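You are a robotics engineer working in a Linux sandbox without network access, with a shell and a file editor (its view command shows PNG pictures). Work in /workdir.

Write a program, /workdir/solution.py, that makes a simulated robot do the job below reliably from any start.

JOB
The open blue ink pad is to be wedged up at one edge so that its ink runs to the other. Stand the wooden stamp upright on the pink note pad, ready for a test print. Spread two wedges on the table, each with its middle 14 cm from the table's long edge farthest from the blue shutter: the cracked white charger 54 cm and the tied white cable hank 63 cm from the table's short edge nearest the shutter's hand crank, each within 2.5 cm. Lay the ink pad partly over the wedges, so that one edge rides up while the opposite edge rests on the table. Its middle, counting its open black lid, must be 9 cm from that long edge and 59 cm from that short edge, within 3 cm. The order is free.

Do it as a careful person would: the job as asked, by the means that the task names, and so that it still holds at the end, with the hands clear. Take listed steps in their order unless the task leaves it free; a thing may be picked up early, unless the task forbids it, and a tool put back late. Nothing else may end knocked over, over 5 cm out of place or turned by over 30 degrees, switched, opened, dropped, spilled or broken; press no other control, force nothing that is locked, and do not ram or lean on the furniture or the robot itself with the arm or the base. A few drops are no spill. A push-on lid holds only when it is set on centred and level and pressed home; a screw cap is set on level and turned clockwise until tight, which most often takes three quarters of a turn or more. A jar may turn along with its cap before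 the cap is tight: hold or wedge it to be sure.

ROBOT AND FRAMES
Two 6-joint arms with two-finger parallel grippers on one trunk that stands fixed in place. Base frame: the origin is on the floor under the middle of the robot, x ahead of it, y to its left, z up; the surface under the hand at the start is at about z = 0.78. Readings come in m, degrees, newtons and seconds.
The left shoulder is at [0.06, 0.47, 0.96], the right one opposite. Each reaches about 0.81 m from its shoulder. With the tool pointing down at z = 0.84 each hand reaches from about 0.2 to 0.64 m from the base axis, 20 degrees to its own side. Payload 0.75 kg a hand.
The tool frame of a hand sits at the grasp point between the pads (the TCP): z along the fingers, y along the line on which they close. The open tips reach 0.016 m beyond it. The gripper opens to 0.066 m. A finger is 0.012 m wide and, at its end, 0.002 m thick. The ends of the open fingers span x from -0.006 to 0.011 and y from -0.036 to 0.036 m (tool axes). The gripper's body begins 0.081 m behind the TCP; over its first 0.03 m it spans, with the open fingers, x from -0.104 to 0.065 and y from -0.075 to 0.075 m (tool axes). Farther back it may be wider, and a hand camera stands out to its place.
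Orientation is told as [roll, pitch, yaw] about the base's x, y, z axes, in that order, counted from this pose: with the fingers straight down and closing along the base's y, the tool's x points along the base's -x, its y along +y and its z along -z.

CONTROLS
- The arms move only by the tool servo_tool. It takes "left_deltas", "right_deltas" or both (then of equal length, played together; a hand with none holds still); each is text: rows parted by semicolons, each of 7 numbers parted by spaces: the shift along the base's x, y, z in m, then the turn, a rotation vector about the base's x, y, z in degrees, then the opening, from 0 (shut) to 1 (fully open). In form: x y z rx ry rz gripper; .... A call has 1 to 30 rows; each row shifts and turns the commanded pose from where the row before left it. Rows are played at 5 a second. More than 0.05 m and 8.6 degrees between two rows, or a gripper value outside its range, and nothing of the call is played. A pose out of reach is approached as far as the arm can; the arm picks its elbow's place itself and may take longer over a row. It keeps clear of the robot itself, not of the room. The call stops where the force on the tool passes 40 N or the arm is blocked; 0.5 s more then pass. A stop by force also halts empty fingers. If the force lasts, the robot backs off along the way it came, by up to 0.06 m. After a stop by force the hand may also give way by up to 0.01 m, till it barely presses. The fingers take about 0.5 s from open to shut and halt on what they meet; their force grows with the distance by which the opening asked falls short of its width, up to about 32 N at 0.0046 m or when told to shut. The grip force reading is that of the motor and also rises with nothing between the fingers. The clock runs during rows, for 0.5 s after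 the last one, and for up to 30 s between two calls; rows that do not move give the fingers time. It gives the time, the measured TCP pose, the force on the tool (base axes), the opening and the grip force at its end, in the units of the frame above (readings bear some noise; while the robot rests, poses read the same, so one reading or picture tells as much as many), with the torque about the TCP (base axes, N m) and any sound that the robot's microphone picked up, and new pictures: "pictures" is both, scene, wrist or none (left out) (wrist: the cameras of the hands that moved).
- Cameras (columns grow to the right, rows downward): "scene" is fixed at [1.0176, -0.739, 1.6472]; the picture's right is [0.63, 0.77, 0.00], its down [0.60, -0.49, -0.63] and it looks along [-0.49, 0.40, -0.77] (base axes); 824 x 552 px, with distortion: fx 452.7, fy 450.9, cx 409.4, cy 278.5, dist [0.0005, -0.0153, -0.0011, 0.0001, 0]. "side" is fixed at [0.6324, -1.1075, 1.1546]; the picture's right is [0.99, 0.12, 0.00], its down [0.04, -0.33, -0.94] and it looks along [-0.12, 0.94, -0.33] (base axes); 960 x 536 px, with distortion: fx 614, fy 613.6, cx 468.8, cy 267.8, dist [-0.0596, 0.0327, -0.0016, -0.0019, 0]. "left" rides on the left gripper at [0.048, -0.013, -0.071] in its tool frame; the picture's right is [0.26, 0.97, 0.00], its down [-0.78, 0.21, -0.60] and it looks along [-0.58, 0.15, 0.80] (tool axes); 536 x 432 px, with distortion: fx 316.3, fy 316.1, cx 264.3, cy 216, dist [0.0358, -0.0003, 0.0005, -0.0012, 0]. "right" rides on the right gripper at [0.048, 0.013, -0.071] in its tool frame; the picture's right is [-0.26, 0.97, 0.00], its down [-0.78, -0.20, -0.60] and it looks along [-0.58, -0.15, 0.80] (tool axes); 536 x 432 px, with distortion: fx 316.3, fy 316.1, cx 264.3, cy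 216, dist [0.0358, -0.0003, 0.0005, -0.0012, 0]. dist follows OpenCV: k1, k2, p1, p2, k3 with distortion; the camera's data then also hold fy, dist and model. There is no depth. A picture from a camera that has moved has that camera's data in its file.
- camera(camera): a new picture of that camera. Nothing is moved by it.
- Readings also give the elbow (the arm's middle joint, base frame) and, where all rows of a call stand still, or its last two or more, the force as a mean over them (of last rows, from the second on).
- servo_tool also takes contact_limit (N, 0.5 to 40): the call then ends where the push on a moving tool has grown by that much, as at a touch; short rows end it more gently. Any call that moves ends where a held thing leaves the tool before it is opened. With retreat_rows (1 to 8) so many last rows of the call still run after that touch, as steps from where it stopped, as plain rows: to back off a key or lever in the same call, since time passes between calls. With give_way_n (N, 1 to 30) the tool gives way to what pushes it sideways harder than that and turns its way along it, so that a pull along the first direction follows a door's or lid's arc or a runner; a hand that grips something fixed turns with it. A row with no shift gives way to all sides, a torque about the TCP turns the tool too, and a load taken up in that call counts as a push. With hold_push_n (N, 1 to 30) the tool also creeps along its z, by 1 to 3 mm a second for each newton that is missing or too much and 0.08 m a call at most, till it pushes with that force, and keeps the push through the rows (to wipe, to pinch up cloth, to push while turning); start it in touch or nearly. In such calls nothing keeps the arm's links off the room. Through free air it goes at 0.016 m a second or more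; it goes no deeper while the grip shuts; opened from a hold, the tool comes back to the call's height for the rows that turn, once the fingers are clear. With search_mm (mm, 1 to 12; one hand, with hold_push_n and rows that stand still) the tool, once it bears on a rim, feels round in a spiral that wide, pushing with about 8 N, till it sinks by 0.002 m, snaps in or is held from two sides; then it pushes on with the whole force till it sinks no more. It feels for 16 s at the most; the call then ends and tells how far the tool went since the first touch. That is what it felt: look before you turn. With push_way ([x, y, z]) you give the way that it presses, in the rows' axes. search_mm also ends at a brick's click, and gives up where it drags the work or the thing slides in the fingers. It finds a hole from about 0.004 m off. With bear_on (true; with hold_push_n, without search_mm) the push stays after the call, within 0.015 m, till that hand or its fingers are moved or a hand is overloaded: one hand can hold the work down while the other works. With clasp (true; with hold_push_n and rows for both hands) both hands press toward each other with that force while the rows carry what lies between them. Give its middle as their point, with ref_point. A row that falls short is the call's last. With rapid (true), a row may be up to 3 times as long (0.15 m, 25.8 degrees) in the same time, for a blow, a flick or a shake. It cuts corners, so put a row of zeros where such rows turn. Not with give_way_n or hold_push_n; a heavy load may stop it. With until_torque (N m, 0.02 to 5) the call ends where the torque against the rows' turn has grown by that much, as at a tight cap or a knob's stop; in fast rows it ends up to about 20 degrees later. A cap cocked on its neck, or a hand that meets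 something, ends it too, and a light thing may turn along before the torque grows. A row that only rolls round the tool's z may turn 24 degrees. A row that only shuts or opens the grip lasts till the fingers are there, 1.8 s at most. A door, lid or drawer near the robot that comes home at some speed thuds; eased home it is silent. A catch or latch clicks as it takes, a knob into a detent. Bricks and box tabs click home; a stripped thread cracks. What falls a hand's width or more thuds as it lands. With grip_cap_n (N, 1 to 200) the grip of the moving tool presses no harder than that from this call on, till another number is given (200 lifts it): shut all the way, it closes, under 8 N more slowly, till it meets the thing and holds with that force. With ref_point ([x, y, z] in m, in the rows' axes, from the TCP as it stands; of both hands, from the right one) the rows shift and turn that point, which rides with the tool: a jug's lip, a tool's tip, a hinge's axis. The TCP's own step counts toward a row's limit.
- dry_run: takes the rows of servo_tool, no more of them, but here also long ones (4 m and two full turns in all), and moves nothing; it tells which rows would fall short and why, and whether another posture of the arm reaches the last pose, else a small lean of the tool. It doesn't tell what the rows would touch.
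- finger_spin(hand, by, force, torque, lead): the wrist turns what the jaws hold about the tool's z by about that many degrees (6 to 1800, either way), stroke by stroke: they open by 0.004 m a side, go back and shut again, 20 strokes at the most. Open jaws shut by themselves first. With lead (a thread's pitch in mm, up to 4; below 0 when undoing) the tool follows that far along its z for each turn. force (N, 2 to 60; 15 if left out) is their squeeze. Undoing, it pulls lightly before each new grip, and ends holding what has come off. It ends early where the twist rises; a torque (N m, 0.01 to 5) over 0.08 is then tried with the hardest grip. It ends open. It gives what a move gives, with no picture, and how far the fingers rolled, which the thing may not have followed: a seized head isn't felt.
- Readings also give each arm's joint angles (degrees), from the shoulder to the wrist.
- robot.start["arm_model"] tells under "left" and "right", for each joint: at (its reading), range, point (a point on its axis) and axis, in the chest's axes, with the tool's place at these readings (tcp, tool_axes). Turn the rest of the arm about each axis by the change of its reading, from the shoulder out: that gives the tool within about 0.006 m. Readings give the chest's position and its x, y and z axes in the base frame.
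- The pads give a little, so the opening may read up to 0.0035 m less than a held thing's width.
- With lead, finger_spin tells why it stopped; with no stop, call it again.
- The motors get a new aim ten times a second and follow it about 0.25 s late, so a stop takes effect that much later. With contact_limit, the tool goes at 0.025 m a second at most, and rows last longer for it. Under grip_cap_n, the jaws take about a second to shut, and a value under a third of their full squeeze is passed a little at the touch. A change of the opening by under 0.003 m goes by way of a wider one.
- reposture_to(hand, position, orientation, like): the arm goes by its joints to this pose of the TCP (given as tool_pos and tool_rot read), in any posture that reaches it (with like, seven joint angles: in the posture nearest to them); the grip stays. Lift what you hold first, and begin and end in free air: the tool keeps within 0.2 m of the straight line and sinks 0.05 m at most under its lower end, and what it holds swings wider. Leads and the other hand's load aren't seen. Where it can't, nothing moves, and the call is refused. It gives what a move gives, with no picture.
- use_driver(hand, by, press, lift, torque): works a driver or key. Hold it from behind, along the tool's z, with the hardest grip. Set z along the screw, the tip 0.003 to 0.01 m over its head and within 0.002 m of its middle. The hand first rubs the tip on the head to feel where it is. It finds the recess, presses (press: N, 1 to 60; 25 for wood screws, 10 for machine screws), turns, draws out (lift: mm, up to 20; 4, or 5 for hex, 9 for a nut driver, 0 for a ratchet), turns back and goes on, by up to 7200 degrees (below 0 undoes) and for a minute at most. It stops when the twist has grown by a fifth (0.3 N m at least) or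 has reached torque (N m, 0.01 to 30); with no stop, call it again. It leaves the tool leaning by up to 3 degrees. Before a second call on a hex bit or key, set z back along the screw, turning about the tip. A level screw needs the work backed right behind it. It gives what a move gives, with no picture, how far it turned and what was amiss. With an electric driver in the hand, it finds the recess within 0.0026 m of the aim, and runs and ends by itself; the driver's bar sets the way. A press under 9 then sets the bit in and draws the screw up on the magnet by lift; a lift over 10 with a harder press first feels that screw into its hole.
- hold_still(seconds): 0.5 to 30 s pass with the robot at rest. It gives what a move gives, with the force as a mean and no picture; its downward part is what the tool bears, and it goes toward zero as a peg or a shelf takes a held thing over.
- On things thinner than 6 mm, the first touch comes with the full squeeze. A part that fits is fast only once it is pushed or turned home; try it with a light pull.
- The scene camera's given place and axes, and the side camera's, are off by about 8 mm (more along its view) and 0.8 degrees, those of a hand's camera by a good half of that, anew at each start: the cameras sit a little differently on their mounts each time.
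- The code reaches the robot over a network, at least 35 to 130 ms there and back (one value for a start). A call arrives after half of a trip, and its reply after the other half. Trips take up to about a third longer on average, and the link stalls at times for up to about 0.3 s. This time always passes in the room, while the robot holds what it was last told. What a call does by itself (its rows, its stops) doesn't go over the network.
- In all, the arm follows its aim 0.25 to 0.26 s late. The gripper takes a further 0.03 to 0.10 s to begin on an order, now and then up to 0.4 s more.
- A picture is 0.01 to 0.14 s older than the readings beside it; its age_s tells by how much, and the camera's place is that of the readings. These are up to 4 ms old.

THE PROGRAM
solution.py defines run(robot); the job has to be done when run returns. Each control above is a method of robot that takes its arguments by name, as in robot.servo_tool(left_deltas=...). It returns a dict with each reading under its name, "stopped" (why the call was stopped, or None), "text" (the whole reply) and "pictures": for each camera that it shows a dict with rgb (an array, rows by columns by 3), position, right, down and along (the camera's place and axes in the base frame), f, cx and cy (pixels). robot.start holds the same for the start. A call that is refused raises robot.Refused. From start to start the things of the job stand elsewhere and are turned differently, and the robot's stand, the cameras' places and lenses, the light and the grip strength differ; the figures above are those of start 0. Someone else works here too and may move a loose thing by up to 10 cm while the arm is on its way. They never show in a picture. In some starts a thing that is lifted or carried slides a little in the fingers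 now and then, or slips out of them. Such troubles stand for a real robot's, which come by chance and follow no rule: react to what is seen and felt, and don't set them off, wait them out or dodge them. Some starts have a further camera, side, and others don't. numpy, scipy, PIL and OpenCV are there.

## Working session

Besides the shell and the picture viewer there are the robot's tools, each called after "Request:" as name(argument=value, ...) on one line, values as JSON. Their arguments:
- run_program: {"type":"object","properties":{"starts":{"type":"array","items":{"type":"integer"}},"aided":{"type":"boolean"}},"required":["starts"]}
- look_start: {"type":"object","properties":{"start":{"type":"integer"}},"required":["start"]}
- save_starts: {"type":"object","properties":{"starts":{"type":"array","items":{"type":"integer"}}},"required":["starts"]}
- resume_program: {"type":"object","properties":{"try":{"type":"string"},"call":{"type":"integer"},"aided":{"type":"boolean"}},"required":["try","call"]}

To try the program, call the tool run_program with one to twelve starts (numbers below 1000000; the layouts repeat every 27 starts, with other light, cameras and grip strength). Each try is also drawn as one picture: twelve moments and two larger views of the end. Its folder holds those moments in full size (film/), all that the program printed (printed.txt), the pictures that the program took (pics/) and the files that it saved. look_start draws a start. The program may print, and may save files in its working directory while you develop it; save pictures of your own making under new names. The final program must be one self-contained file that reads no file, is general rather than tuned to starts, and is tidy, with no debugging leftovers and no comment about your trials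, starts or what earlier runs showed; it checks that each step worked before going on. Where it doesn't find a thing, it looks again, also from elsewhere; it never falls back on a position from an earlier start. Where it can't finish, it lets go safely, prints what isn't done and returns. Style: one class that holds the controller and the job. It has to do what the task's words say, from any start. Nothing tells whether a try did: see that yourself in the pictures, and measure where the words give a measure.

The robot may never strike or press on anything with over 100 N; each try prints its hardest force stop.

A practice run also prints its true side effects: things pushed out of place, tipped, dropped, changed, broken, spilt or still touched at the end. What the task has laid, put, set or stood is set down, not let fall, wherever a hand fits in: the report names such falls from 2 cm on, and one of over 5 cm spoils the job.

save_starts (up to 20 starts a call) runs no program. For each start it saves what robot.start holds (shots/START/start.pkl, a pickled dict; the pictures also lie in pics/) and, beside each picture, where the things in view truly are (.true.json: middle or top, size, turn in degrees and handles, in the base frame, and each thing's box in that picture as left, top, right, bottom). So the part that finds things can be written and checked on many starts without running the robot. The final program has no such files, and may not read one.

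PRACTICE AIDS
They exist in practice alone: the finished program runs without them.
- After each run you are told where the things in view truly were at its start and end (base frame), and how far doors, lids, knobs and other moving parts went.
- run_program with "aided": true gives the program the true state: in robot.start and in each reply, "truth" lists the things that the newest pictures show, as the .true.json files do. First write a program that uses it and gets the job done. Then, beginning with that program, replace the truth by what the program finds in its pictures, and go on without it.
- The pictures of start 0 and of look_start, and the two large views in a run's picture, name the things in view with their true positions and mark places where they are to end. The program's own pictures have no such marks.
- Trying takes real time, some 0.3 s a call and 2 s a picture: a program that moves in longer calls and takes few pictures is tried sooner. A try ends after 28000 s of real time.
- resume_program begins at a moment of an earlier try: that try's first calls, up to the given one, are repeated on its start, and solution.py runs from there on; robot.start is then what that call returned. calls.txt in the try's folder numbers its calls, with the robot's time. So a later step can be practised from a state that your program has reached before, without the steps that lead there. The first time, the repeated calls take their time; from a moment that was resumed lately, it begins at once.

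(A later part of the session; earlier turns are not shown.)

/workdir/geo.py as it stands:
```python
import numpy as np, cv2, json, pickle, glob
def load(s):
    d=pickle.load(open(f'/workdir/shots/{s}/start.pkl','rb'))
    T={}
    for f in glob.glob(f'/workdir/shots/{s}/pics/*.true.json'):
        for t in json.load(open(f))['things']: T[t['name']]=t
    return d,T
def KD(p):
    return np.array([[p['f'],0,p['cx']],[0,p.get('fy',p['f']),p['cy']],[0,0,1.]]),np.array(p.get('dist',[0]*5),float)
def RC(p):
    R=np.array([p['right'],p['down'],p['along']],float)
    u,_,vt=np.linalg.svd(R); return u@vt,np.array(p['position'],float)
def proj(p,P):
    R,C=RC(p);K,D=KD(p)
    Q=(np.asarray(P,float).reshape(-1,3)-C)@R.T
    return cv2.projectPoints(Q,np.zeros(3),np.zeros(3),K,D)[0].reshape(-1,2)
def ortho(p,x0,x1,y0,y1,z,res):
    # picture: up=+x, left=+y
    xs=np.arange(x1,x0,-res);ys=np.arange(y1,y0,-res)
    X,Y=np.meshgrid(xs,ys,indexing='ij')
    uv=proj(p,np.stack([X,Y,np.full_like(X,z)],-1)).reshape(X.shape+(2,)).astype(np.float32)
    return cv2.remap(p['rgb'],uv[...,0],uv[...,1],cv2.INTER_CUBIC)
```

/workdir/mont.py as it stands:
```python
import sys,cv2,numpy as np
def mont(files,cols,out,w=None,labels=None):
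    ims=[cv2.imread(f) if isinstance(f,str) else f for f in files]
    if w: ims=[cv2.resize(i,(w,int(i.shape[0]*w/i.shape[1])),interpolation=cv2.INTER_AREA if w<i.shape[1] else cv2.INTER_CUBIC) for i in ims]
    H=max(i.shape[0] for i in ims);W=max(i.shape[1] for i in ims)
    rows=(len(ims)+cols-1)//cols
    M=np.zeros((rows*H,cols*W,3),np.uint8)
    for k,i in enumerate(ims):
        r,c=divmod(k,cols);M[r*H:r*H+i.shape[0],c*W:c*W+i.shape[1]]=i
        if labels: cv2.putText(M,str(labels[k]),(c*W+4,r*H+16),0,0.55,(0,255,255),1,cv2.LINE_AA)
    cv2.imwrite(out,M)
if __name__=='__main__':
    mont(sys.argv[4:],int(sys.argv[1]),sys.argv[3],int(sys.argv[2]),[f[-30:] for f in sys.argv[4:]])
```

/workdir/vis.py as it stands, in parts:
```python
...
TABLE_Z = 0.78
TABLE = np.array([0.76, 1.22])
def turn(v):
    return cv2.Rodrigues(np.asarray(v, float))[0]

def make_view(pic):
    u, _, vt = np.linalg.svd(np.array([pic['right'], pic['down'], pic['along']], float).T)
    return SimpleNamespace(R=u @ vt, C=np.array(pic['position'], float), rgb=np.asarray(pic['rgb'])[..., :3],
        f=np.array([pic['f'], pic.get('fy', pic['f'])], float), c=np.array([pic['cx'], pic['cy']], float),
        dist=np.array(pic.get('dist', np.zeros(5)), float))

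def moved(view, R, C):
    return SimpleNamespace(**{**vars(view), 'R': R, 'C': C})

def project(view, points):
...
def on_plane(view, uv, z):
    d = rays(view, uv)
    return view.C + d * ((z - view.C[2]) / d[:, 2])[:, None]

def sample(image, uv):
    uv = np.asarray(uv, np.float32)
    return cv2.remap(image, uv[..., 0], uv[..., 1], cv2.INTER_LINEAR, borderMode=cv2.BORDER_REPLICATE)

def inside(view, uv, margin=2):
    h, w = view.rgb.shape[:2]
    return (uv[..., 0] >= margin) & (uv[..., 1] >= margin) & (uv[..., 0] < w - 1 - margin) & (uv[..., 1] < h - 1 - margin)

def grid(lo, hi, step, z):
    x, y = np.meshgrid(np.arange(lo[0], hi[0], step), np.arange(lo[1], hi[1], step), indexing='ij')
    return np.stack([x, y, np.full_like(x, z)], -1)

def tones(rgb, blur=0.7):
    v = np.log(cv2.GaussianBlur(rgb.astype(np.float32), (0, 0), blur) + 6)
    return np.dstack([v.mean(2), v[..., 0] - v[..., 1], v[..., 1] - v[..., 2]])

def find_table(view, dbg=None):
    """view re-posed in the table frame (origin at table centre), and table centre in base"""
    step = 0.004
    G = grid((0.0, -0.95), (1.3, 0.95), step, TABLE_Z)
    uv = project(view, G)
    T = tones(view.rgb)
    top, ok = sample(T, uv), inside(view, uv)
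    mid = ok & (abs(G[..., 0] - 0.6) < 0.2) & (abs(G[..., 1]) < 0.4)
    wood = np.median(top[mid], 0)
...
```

View /workdir/v/a.png

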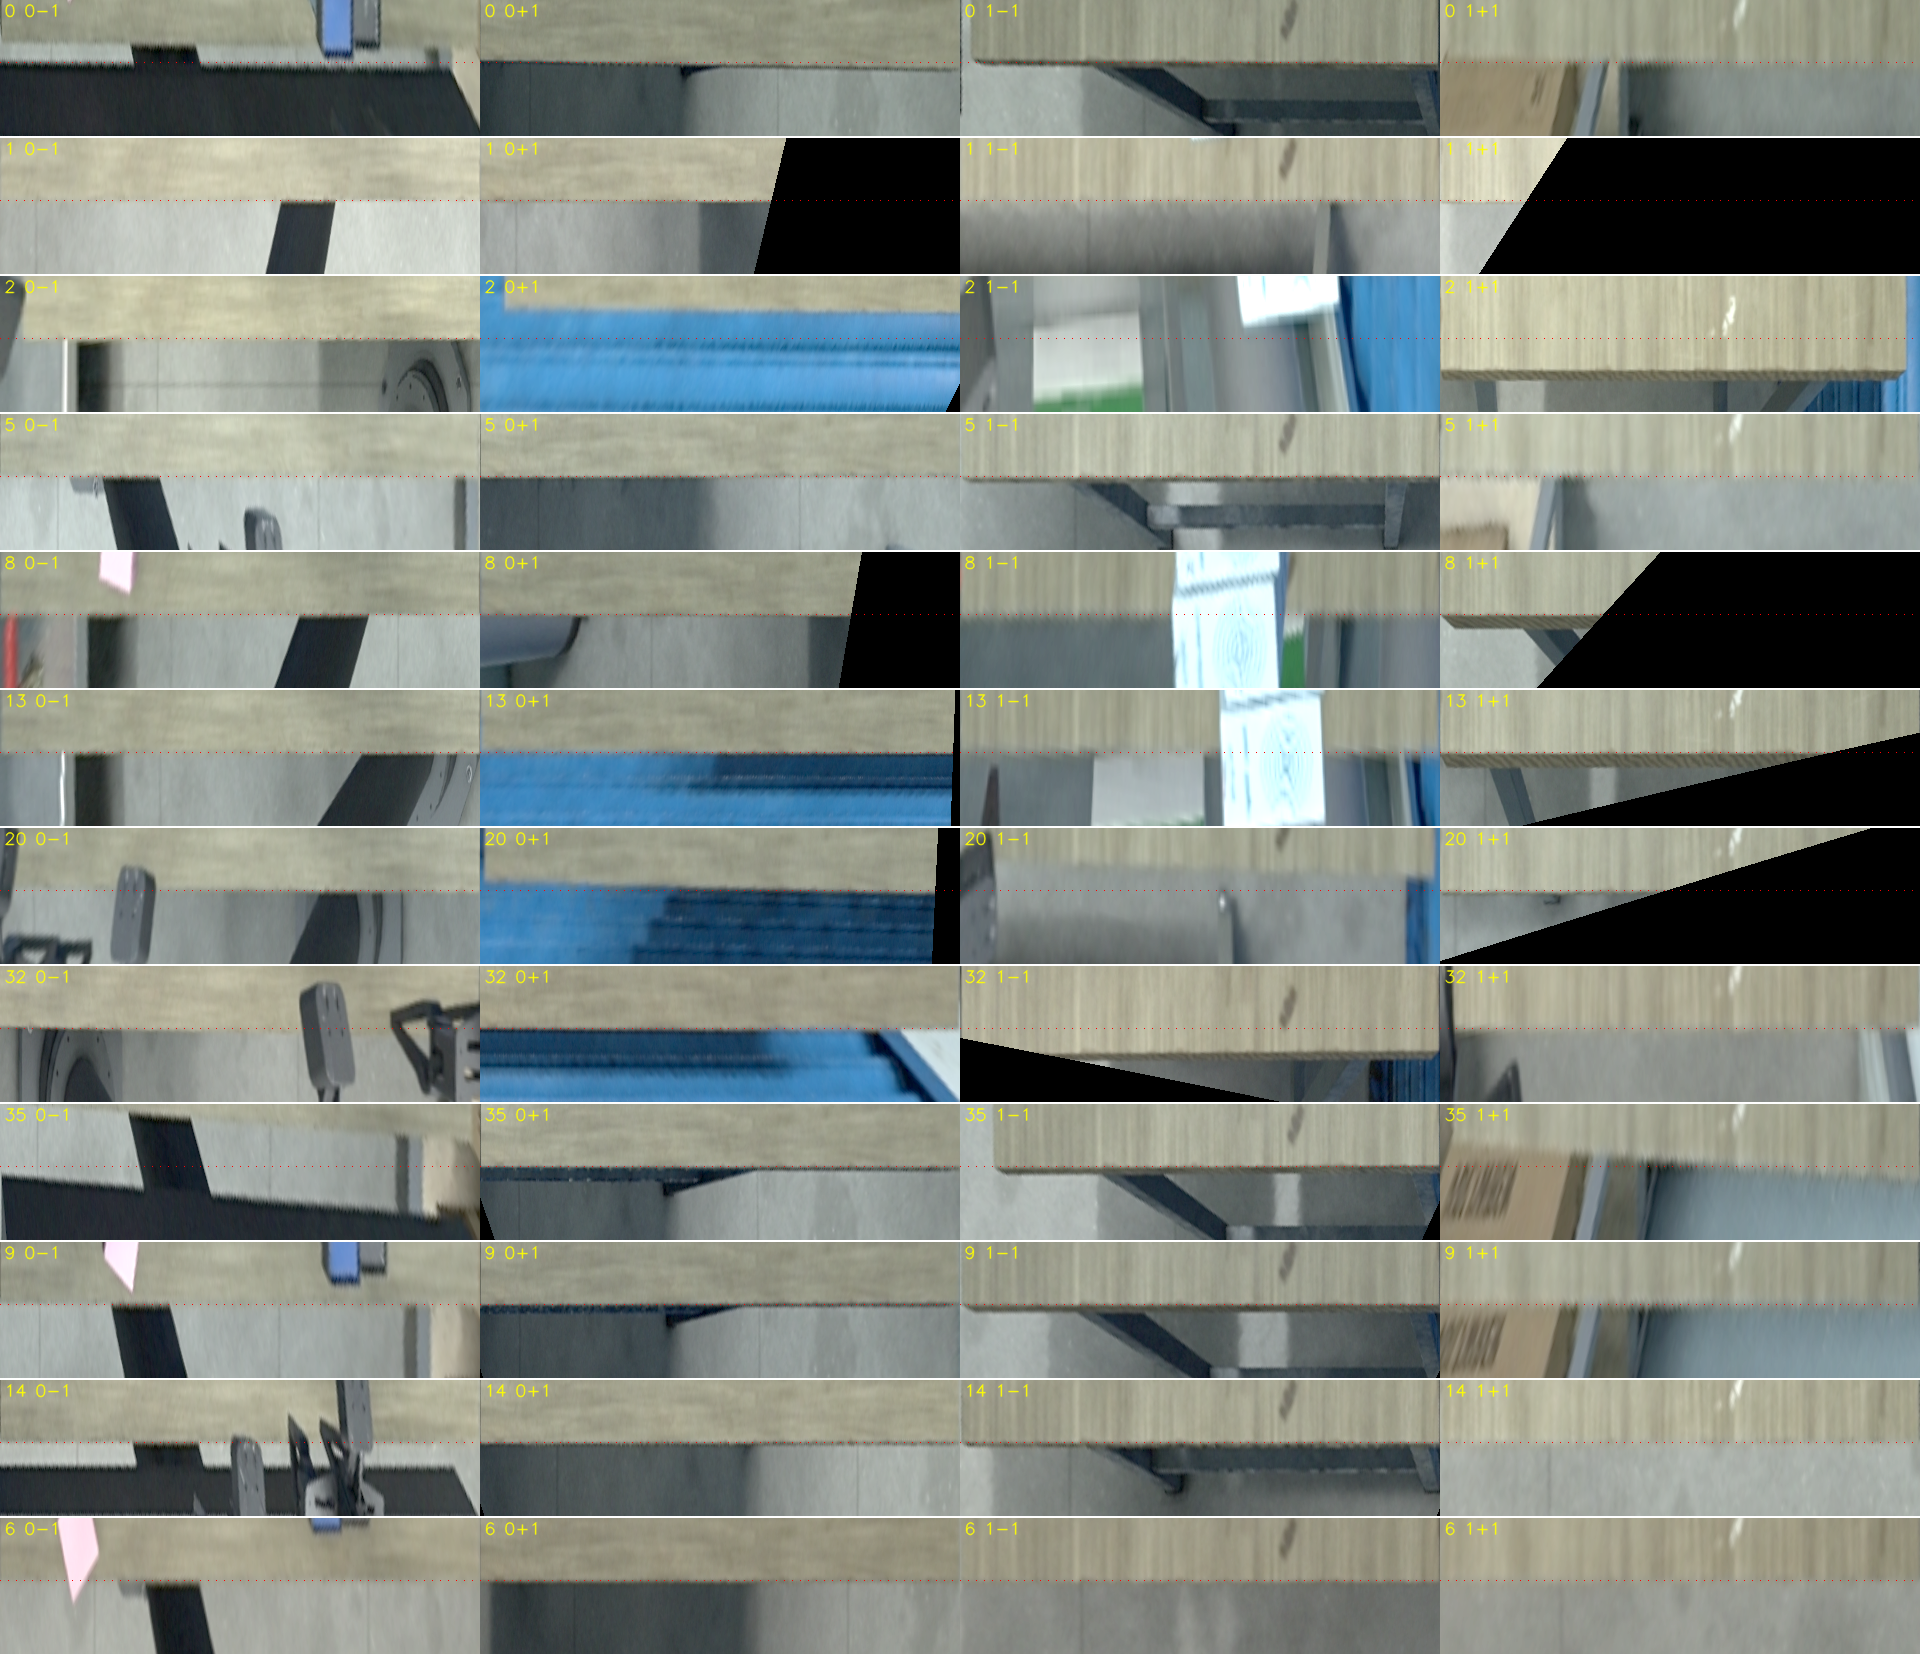

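```bash
cd /workdir; python3 - <<'E'
s=open('vis.py').read()
i=s.index('def find_table')
s=s[:i]+'''def table_edge(view, tone, axis, sign, reach):
    """Pixels along one edge of the table top, sought within reach of where the view expects it."""
    t = np.linspace(-0.48, 0.48, 160) * TABLE[1 - axis]
    s = np.arange(-reach - 0.04, reach + 0.015, 0.001)
    points = np.full((len(t), len(s), 3), TABLE_Z)
    points[..., axis] = sign * (TABLE[axis] / 2 + s)
    points[..., 1 - axis] = t[:, None]
    uv = project(view, points)
    seen = inside(view, uv)
    strip = cv2.blur(sample(tone, uv), (1, 3))
    change = (strip - np.median(strip[:, :30], 1)[:, None]) / (0.45, 0.10, 0.16)
    change = np.linalg.norm(change, axis=2)
    off = cv2.blur(np.clip(2 * change - 0.8, 0, 1).astype(np.float32), (11, 1))
    gain = (np.roll(off, -6, 1) - 1.5 * np.roll(off, 6, 1)).clip(0) * np.roll(seen, -6, 1) * np.roll(seen, 12, 1)
    gain[:, abs(s) > reach] = 0
    rows, best, line = np.arange(len(t)), 0, None
    for slope in np.linspace(-0.8, 0.8, 51) * reach:
        at = np.clip(np.arange(len(s)) + np.round(slope * t / 0.001).astype(int)[:, None], 0, len(s) - 1)
        total = np.take_along_axis(gain, at, 1).sum(0)
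        if total.max() > best:
            best, line = total.max(), at[:, total.argmax()]
    if best < 4:
        return np.zeros((0, 2))
    near = np.clip(line[:, None] + np.arange(-5, 6), 0, len(s) - 1)
    steep = np.linalg.norm(np.gradient(np.exp(strip[..., :1]) * (strip * (0, 1, 1) + (1, 0, 0)), axis=1), axis=2)
    steep = np.take_along_axis(steep, near, 1)
    weight = (steep - 0.5 * steep.max(1, keepdims=True)).clip(1e-9)
    edge = (uv[rows[:, None], near] * weight[..., None]).sum(1) / weight.sum(1)[:, None]
    return edge[gain[rows, line] > 0.4]


def find_table(given, dbg=None):
    """The view re-posed in the table's frame, and that frame's x, y and turn in the base frame."""
    step = 0.004
    ground = grid((0.0, -0.95), (1.3, 0.95), step, TABLE_Z)
    uv = project(given, ground)
    tone = tones(given.rgb, 0.5)
    top, seen = sample(tone, uv), inside(given, uv)
    wood = np.median(top[seen & (abs(ground[..., 0] - 0.6) < 0.2) & (abs(ground[..., 1]) < 0.4)], 0)
    like = np.exp(-0.5 * (((top - wood) / (0.7, 0.08, 0.14)) ** 2).sum(2))
    window = tuple(int(n) for n in TABLE[::-1] / step)
    score = cv2.boxFilter(np.where(seen, like - 0.45, 0), -1, window, borderType=cv2.BORDER_CONSTANT)
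    x = np.r_[np.zeros(6), ground[np.unravel_index(score.argmax(), score.shape)][:2], 0]

    def posed(x):
        back = turn([0, 0, -x[8]])
        return moved(given, back @ turn(x[:3]) @ given.R, back @ (given.C + x[3:6] - (x[6], x[7], 0)))

    for reach in (0.07, 0.03, 0.012):
        edges = [(axis, sign, table_edge(posed(x), tone, axis, sign, reach)) for axis in (0, 1) for sign in (-1, 1)]
        edges = [edge for edge in edges if len(edge[2]) > 5]

        def misses(x):
            e = np.concatenate([on_plane(posed(x), uv, TABLE_Z)[:, axis] * sign - TABLE[axis] / 2 for axis, sign, uv in edges]) / 0.002
            return np.r_[0.3 * e / (1 + e * e) ** 0.25, x[:3] / 0.012, x[3:6] / 0.008, x[8] / 0.003]

        x = least_squares(misses, x, x_scale=0.01).x
    if dbg is not None:
        dbg.update(n=[len(e[2]) for e in edges], x=x, res=misses(x)[:-7] / .3, wood=wood)
    return posed(x), x[6:9]
'''
open('vis.py','w').write(s)
E
cat > t1.py <<'E'
from vis import *
from geo import load
from mont import mont
import time,sys
ims=[];lab=[]
for s in range(int(sys.argv[1]),int(sys.argv[2])):
    d,T=load(s);v=make_view(d['pictures']['scene']);dbg={}
    t0=time.time();w,c=find_table(v,dbg)
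    tt=np.array(T['packing table']['top'])
    n=T['sticky notes'];nc=np.array(n['centre'])-tt*(1,1,0)
    G=grid(nc-.07,nc+.07,.001,.79);o=sample(tones(w.rgb),project(w,G))
    l=o[...,0];m=(l>(np.median(l)+l[70,70])/2)&(o[...,1]>np.median(o[...,1])+.03)
    k,L=cv2.connectedComponents(m.astype(np.uint8));m=L==L[70,70]
    print(s,np.round((c[:2]-tt[:2])*1000,1),'rot',np.round(np.degrees(dbg['x'][:3]),2),np.round(dbg['x'][5]*1000,1),dbg['n'],'res',np.round(np.percentile(abs(dbg['res']),[50,90]),2),round(time.time()-t0,2),'notes err',np.round((G[m].mean(0)-nc)[:2]*1000,1),m.sum())
E
python3 t1.py 0 40
```

```text
0 [-4.9  3. ] rot [-0.79 -0.08 -0.43] -2.9 [135, 160, 157, 157] res [0.25 0.65] 0.76 notes err [-1.  -0.7] 5767
1 [ 2.3 10.5] rot [-0.18 -0.03 -0.84] -0.3 [160, 97, 156, 25] res [0.19 0.48] 0.68 notes err [-0.8 -1.5] 5850
2 [  2.9 -20.2] rot [-0.13 -0.61  0.02] 14.8 [160, 160, 117, 160] res [0.15 0.44] 0.63 notes err [-0.8 -1.6] 5965
3 [ 7.8 -5. ] rot [0.1  0.1  0.51] 8.1 [114, 121, 156, 28] res [0.16 0.48] 0.57 notes err [-0.6 -1.5] 5873
4 [-15.5   3.4] rot [-0.58 -0.83 -0.1 ] -2.4 [148, 160, 156, 159] res [0.15 0.54] 0.62 notes err [-0.8 -1.3] 5728
5 [-0.1  3.7] rot [ 0.37 -0.31 -0.53] 1.3 [160, 160, 156, 129] res [0.19 0.56] 0.55 notes err [-1.2 -0.3] 5712
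6 [2.1 4. ] rot [-0.14 -0.19  0.54] -6.7 [138, 160, 157, 160] res [0.19 0.54] 0.54 notes err [-0.8 -1.8] 5740
7 [10.3  0.6] rot [-0.37  1.05  0.04] 1.4 [141, 122, 142, 23] res [0.24 0.56] 0.46 notes err [-1.2 -2.3] 5803
8 [  0.4 -12.9] rot [-0.07 -0.29 -0.6 ] 4.9 [141, 125, 116, 51] res [0.16 0.42] 0.49 notes err [-1.2 -2.5] 6039
9 [-2.1 -2.4] rot [-0.43 -0.31 -0.77] 0.3 [110, 160, 157, 160] res [0.21 0.5 ] 0.52 notes err [-2.4 -0.4] 5609
10 [-5.9  6.1] rot [ 0.04 -0.33  1.11] 2.5 [154, 100, 156, 35] res [0.2  0.51] 0.55 notes err [-1.5 -2.3] 5756
11 [-1.7  0.5] rot [ 0.47 -0.08  0.65] -4.1 [150, 160, 156, 160] res [0.2  0.61] 0.55 notes err [-1.1 -1.8] 5739
12 [-3.5  7.4] rot [0.34 0.48 0.05] 9.1 [137, 160, 156, 160] res [0.16 0.53] 0.49 notes err [-0.8 -1.3] 5779
13 [ 0.7 -6.6] rot [ 0.96 -0.29  0.44] 4.3 [160, 160, 126, 124] res [0.13 0.49] 0.49 notes err [-1.  -2.5] 5986
14 [-4.4  2.4] rot [0.85 0.93 0.27] 7.0 [130, 160, 156, 160] res [0.2  0.62] 0.45 notes err [-0.6 -0.5] 5711
15 [-7.1 -1. ] rot [ 0.22 -0.    0.18] 1.9 [136, 110, 122, 54] res [0.23 0.58] 0.66 notes err [-2.4 -2.7] 5786
16 [-9.   0.6] rot [ 0.43  0.17 -0.17] 7.1 [160, 96, 156, 48] res [0.21 0.49] 0.57 notes err [-1.7 -1.4] 5885
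17 [  4.  -12.5] rot [-0.1  -0.33 -0.32] -5.5 [160, 160, 157, 117] res [0.22 0.58] 0.71 notes err [-1.1 -0.7] 5731
18 [ 6.8 -2.8] rot [ 0.1  -0.76 -0.27] -8.4 [160, 102, 156, 61] res [0.21 0.52] 0.66 notes err [-1.5 -1.9] 5789
19 [ 5.  10.8] rot [0.14 0.01 0.39] -1.9 [115, 160, 156, 157] res [0.12 0.44] 0.69 notes err [-0.7 -0.6] 5720
20 [3.6 1.6] rot [-1.04  0.72 -0.26] 10.5 [145, 155, 147, 70] res [0.17 0.4 ] 0.68 notes err [-0.5 -3.3] 5852
21 [-9.8  2.8] rot [1.02 0.57 0.27] 17.3 [118, 160, 156, 160] res [0.18 0.61] 0.73 notes err [-1.1 -0.8] 5769
22 [ 4.5 -0.8] rot [ 0.59 -0.08 -0.15] -3.9 [121, 139, 125, 49] res [0.14 0.5 ] 0.69 notes err [-0.4 -1.8] 5815
23 [-9.   1.3] rot [ 0.19 -0.31 -0.02] 1.1 [155, 123, 123, 37] res [0.18 0.44] 0.64 notes err [-1.2 -1.8] 5895
24 [ 3.5 12.8] rot [-0.15 -0.18  0.9 ] -4.9 [160, 160, 157, 160] res [0.17 0.61] 0.76 notes err [-1.1 -1.8] 5848
25 [ 9.2 -8.2] rot [-0.34 -0.15 -1.6 ] 8.3 [138, 113, 156, 34] res [0.24 0.68] 0.76 notes err [-1.1 -2.2] 5899
26 [ 0.7 10.7] rot [ 0.7  -0.36  0.39] 6.2 [154, 160, 157, 160] res [0.21 0.51] 0.67 notes err [-1.2 -0.5] 5838
27 [0.3 0.9] rot [ 0.29 -0.66  0.1 ] -4.7 [103, 160, 156, 160] res [0.2  0.53] 0.58 notes err [-0.6 -0.6] 5767
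28 [1.7 6.9] rot [-0.24 -0.23 -0.34] -0.1 [160, 112, 125, 51] res [0.19 0.41] 0.62 notes err [-2.  -1.9] 5848
29 [0.1 1. ] rot [-0.55  0.25 -0.48] 3.3 [160, 160, 156, 160] res [0.17 0.55] 0.59 notes err [-1.7 -0. ] 5692
30 [ 3.7 10.8] rot [ 0.75  0.18 -1.46] -12.5 [106, 127, 140, 37] res [0.13 0.42] 0.5 notes err [-0.6 -2.1] 5809
31 [-1.5  3.3] rot [ 0.02 -0.17  0.03] -2.1 [128, 160, 156, 159] res [0.19 0.65] 0.49 notes err [-0.8 -1.7] 5825
32 [ 1.6 -0.5] rot [-0.69  0.19 -0.02] 2.1 [120, 160, 124, 156] res [0.08 0.36] 0.66 notes err [-0.6 -0.4] 5802
33 [ 4.6 -7.1] rot [-0.65  0.12  0.45] -1.2 [149, 160, 156, 160] res [0.14 0.5 ] 0.66 notes err [-1.3 -0.3] 5773
34 [-5.9  6.3] rot [ 0.6  -0.22 -0.42] 1.2 [160, 160, 157, 160] res [0.19 0.61] 0.68 notes err [-1.5 -1.3] 5840
35 [0.1 2.7] rot [ 0.83 -0.16  0.36] 8.6 [135, 160, 156, 160] res [0.18 0.46] 0.58 notes err [-1.  -1.1] 5721
36 [ 1.7 -8.8] rot [ 0.07 -0.07 -0.3 ] 9.2 [122, 160, 136, 126] res [0.17 0.52] 0.68 notes err [-0.9 -3.2] 6000
37 [-9.1  1.4] rot [-0.31  0.81 -0.1 ] 3.0 [156, 160, 157, 153] res [0.26 0.65] 0.67 notes err [-0.8 -0.9] 5715
38 [-5.6  1.4] rot [0.59 0.67 0.53] 7.6 [148, 160, 156, 160] res [0.17 0.54] 0.79 notes err [-0.9 -0.8] 5853
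39 [-0.1 -4.6] rot [ 0.29  0.2  -0.7 ] 3.7 [132, 117, 142, 36] res [0.21 0.5 ] 0.67 notes err [-1.1 -1.6] 5895
```

```bash
cd /workdir; cat > loc.py <<'E'
from vis import *
STEP=0.002
def masked_blur(image, mask, sigma):
    return cv2.GaussianBlur(image * mask, (0, 0), sigma) / (cv2.GaussianBlur(mask, (0, 0), sigma) + 1e-4)

def wood_of(view):
    """Median tone of the table top in this view."""
    ground = grid(-TABLE / 2 + 0.02, TABLE / 2 - 0.02, 0.008, TABLE_Z)
    uv = project(view, ground)
    t = sample(tones(view.rgb), uv)[inside(view, uv)]
    t = t[t[:, 2] > np.percentile(t[:, 2], 90) - 0.15]
    return np.median(t, 0)

def bare_mask(view):
    t = tones(view.rgb, 1.0) - wood_of(view)
    m = (t[..., 0] > -0.9) & (t[..., 0] < 0.55) & (t[..., 1] > -0.09) & (t[..., 1] < 0.2) & (t[..., 2] > -0.15) & (t[..., 2] < 0.25)
    return cv2.erode(m.astype(np.uint8), np.ones((5, 5), np.uint8)).astype(np.float32)

def top_view(view, ground, pyramid, bare):
    uv = project(view, ground)
    size = np.sqrt(abs(np.cross(np.dstack([np.gradient(uv, axis=0),0*uv[...,0]]), np.dstack([np.gradient(uv, axis=1),0*uv[...,0]]))[...,2]))
    level = np.log2(np.maximum(size, 1) ).clip(0, len(pyramid) - 1)
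    lum = sum(sample(p, uv) * (1 - abs(level - k)).clip(0) for k, p in enumerate(pyramid))
    mask = (sample(bare, uv) > 0.99) & inside(view, uv) & (size > 0.5)
    return lum.astype(np.float32), mask.astype(np.float32)

def pyramid_of(view):
    lum = np.log(view.rgb.astype(np.float32).mean(2) + 6)
    return [lum] + [cv2.GaussianBlur(lum, (0, 0), s) for s in (0.9, 1.9, 3.9)]

GROUND = grid(-TABLE / 2 + 0.006, TABLE / 2 - 0.006, STEP, TABLE_Z)
def make_map(view):
    return top_view(view, GROUND, pyramid_of(view), bare_mask(view))

def grain(lum, mask, fine, coarse):
    band = masked_blur(lum, mask, fine) - masked_blur(lum, mask, coarse)
    return band / np.sqrt(masked_blur(band * band, mask, 2 * coarse) + 0.008 ** 2)

def locate(view, ref, pivot, dbg=None):
    pyr, bare = pyramid_of(view), bare_mask(view)
    _, m = top_view(view, GROUND, pyr, bare)
    m *= np.linalg.norm(GROUND - view.C, axis=2) < 3.0 * (view.C[2] - TABLE_Z)
    if m.sum() < 1500: return view, 0
    i, j = np.nonzero(m)
    win = np.s_[max(i.min() - 12, 0):i.max() + 12, max(j.min() - 12, 0):j.max() + 12]
    ground, rl, rm = GROUND[win], ref[0][win], ref[1][win]
    far = np.linalg.norm(ground - view.C, axis=2) < 3.0 * (view.C[2] - TABLE_Z)
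    def posed(x):
        Q = turn(x[:3])
        return moved(view, Q @ view.R, pivot + Q @ (view.C - pivot) + x[3:])
    prior = 1 / np.array([0.06, 0.06, 0.04, 0.012, 0.012, 0.012]) ** 2
    def refine(x, plan):
        for fine, coarse, n in plan:
            for _ in range(n):
                v = posed(x)
                hl, hm = top_view(v, ground, pyr, bare)
                mask = hm * rm * far
                a, b = grain(hl, mask, fine, coarse), grain(rl, mask, fine, coarse)
                use = cv2.erode(mask, np.ones((3, 3))) > 0
                gx, gy = (g[use] / STEP for g in np.gradient((a + b) / 2))
                d = ground[use] - v.C
                n3 = np.stack([gx, gy, -(gx * d[:, 0] + gy * d[:, 1]) / d[:, 2]], 1)
                J = np.c_[np.cross(ground[use] - pivot - x[3:], n3), n3]
                e = (a - b)[use]
                w = 1 / (1 + (e / 0.8) ** 2) / (4 * np.pi * fine ** 2 * 3)
                H = J.T @ (J * w[:, None]) + np.diag(prior)
                dx = np.linalg.solve(H, J.T @ (w * e) - prior * x)
                x = x + 1.5*dx
        score = np.corrcoef(a[use], b[use])[0, 1]
        if dbg is not None: dbg.update(a=a * mask, b=b * mask, x=x, sd=np.sqrt(np.diag(np.linalg.inv(H))),n=use.sum())
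        return x, score
    x, score = refine(np.zeros(6), [(5, 16, 6), (2.5, 10, 6), (1.2, 6, 8)])
    return posed(x), score
E
cat > t2.py <<'E'
from loc import *
from geo import load
from mont import mont
import time,sys
ims=[];lab=[]
for s in range(int(sys.argv[1]),int(sys.argv[2])):
    d,T=load(s);w,c=find_table(make_view(d['pictures']['scene']));ref=make_map(w)
    tt=np.array(T['packing table']['top'])*(1,1,0)
    for h in('left','right'):
        v=make_view(d['pictures'][h]);v.C=v.C-tt;dbg={};t0=time.time()
        try: v2,sc=locate(v,ref,np.array(d[h+'_tool_pos'])-tt,dbg)
        except Exception as e: print(s,h,'fail',e);continue
        if not dbg: print(s,h,'none');continue
        print(s,h,round(sc,2),dbg['n'],np.round(np.degrees(dbg['x'][:3]),1),np.round(dbg['x'][3:]*1000,1),'sd',np.round(np.degrees(dbg['sd'][:3]),2),np.round(dbg['sd'][3:]*1000,1),round(time.time()-t0,1))
        o=np.dstack([dbg['a'],dbg['b'],dbg['b']]);ims.append((o*50+128).clip(0,255).astype(np.uint8));lab.append(f'{s}{h}')
mont(ims[:12],4,'v/a.png',480,lab)
E
python3 t2.py 0 20
```

```text
0 left 0.95 49458 [-0.5 -2.3 -0.9] [-7.7 -8.1 -1.5] sd [0.06 0.09 0.09] [0.4 0.8 0.9] 3.1
0 right 0.94 43969 [1.6 1.9 0.8] [ 1.  -2.4 -2.6] sd [0.08 0.09 0.08] [0.4 0.9 0.9] 2.9
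1 left 0.41 37655 [2.2 2.7 1.2] [ 30.8 -10.3  14.3] sd [0.19 0.17 0.12] [0.7 1.4 1.5] 2.8
1 right 0.19 8721 [-0.6 -1.  -0.1] [  3.4   2.1 -11.1] sd [0.6  0.32 0.47] [2.3 5.7 4.2] 0.8
2 left 0.96 83682 [ 2.2 -1.1  1.6] [ 3.9  8.  -5.8] sd [0.04 0.05 0.07] [0.4 0.9 0.7] 3.6
2 right nan 0 [0. 0. 0.] [0. 0. 0.] sd [3.44 3.44 2.29] [12. 12. 12.] 0.6
3 left 0.97 41418 [ 2.3 -2.1  2.2] [ 3.7 -0.9 -5.7] sd [0.14 0.11 0.12] [0.4 1.2 1.1] 2.5
3 right 0.96 51490 [-2.4 -2.2  0.3] [ 1.4  0.2 -1.7] sd [0.12 0.08 0.09] [0.4 1.1 0.9] 2.6
4 left 0.98 58150 [-1.  -0.8  1.7] [ 1.2  3.5 -2.3] sd [0.06 0.08 0.08] [0.4 0.8 0.9] 3.2
4 right 0.16 38026 [-2.  -0.2 -0.4] [ 13.1   1.3 -13.8] sd [0.23 0.22 0.17] [0.9 2.  1.8] 2.1
5 left 0.98 54247 [ 0.4 -1.3 -0.3] [-8.5 -0.8  7.3] sd [0.06 0.07 0.08] [0.4 0.8 0.9] 2.6
5 right 0.94 43684 [-2.9 -1.5  1.7] [ 7.  -8.2 -5.5] sd [0.06 0.07 0.1 ] [0.4 1.  0.8] 2.9
6 left 0.28 55359 [-3.  -0.3 -0.1] [ 6.4 21.4  7.3] sd [0.09 0.12 0.12] [0.5 1.1 1.3] 2.9
6 right 0.94 51244 [ 2.7 -1.5 -2.5] [7.6 5.9 0.4] sd [0.07 0.09 0.09] [0.4 1.  1. ] 2.5
7 left 0.32 68304 [ 0.3 -1.2  2.7] [-29.2 -10.   -6.7] sd [0.09 0.09 0.09] [0.4 1.  1.2] 3.8
7 right 0.95 38468 [-1.9 -1.5  1.8] [ 4.8 -3.7  0.4] sd [0.08 0.08 0.1 ] [0.4 1.  0.9] 2.9
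8 left 0.35 58516 [-1.9  1.3 -0.9] [21.5 -1.2 11.2] sd [0.1  0.13 0.09] [0.6 1.2 1.4] 3.1
8 right 0.95 42939 [-0.5 -2.   0.3] [-1.9  1.9  3.8] sd [0.09 0.11 0.09] [0.4 1.1 1.2] 2.6
9 left 0.21 67829 [ 0.3 -0.2  2.5] [-17.5 -34.6   0.6] sd [0.07 0.1  0.11] [0.6 1.2 1.3] 2.9
9 right 0.63 49826 [-0.4 -1.9  5.9] [  6.3 -10.7   1.6] sd [0.1 0.1 0.1] [0.4 1.2 1.2] 2.8
10 left 0.98 50060 [ 1.6 -0.  -0.8] [7.2 7.2 1. ] sd [0.06 0.07 0.08] [0.4 0.8 0.7] 3.7
10 right 0.97 47826 [-3.2 -1.8  0.5] [ 6.7 -7.4 -8.9] sd [0.07 0.09 0.08] [0.4 0.9 1. ] 3.0
11 left 0.15 57787 [-0.8 -0.7 -0.9] [  0.3  18.4 -10.7] sd [0.11 0.13 0.13] [0.6 1.4 1.5] 3.2
11 right 0.43 49663 [-0.4 -0.1 -1. ] [ -8.4 -10.   -9.2] sd [0.12 0.11 0.12] [0.4 1.2 1.2] 3.0
12 left 0.97 73924 [ 3.5 -0.7  2.5] [5.5 9.2 0.8] sd [0.05 0.07 0.07] [0.4 0.9 0.9] 3.7
12 right 0.94 53912 [-2.3  0.4  2.2] [-1.6 -7.5  2.3] sd [0.07 0.08 0.07] [0.3 0.9 0.9] 3.3
13 left 0.32 66159 [-2.3  0.8 -3.9] [12.7 31.  10.2] sd [0.09 0.11 0.1 ] [0.4 1.1 1.2] 3.6
13 right 0.95 35071 [ 2.6  1.6 -3.5] [ 0.2 -3.7 -1.2] sd [0.16 0.1  0.11] [0.4 1.2 0.9] 2.7
14 left 0.98 56933 [-0.1 -1.2  1.8] [-1.3 -5.6  3. ] sd [0.05 0.07 0.07] [0.4 0.7 0.8] 2.8
14 right 0.95 44365 [1.8 0.8 2.6] [-14.6   0.7  14.8] sd [0.11 0.08 0.08] [0.4 1.  0.8] 2.5
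15 left 0.2 45770 [-2.   1.8  0.9] [19.8 17.9 12.6] sd [0.13 0.17 0.17] [0.6 1.5 1.7] 2.7
15 right 0.96 52188 [ 1.8  1.7 -1.8] [ 2.2 -1.7 -6.7] sd [0.06 0.07 0.08] [0.3 0.9 0.9] 2.7
16 left 0.16 51609 [ 0.  -0.5 -3. ] [-9.1 10.5  1.3] sd [0.11 0.13 0.16] [0.6 1.5 1.5] 3.3
16 right 0.54 32472 [-2.4 -0.6 -2.5] [-12.4   9.9 -15.4] sd [0.11 0.13 0.14] [0.4 1.2 1.4] 2.4
17 left 0.96 52802 [-0.9 -0.6  1. ] [-4.9 -3.3 11.8] sd [0.06 0.07 0.09] [0.4 0.8 0.9] 3.1
17 right 0.03 7857 [-0.5  0.4 -1.4] [-7.6 -1.3  4.8] sd [1.   0.57 0.43] [3.3 7.5 7.2] 0.9
18 left 0.46 49539 [0.9 1.5 1.5] [-2.6 -1.  -5.9] sd [0.09 0.1  0.1 ] [0.4 0.9 1. ] 3.3
18 right 0.97 45305 [-3.3 -3.  -1.3] [ 9.8 -1.7 -4.3] sd [0.09 0.1  0.08] [0.4 1.  1. ] 2.8
19 left 0.98 49743 [-3.4 -0.1  2.5] [-5.4 -7.6  3.7] sd [0.06 0.08 0.08] [0.4 0.7 0.8] 3.0
19 right 0.96 37677 [-2.4 -0.4  0.2] [ 5.4 -7.   3.2] sd [0.09 0.1  0.09] [0.4 1.  1. ] 2.8
numpy/lib/_function_base_impl.py:571: RuntimeWarning: Mean of empty slice.
  avg = a.mean(axis, **keepdims_kw)
numpy/_core/_methods.py:136: RuntimeWarning: invalid value encountered in divide
  ret = um.true_divide(
numpy/lib/_function_base_impl.py:3057: RuntimeWarning: Degrees of freedom <= 0 for slice
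  c = cov(x, y, rowvar, dtype=dtype)
numpy/lib/_function_base_impl.py:2914: RuntimeWarning: divide by zero encountered in divide
  c *= np.true_divide(1, fact)
numpy/lib/_function_base_impl.py:2914: RuntimeWarning: invalid value encountered in multiply
  c *= np.true_divide(1, fact)
```

View /workdir/v/a.png

```text
read_image /workdir/v/a.png failed: ret.returncode=1, ret.stderr=b'convert: the picture is 1920x7344 pixels; each side may be at most 4096\n'
```

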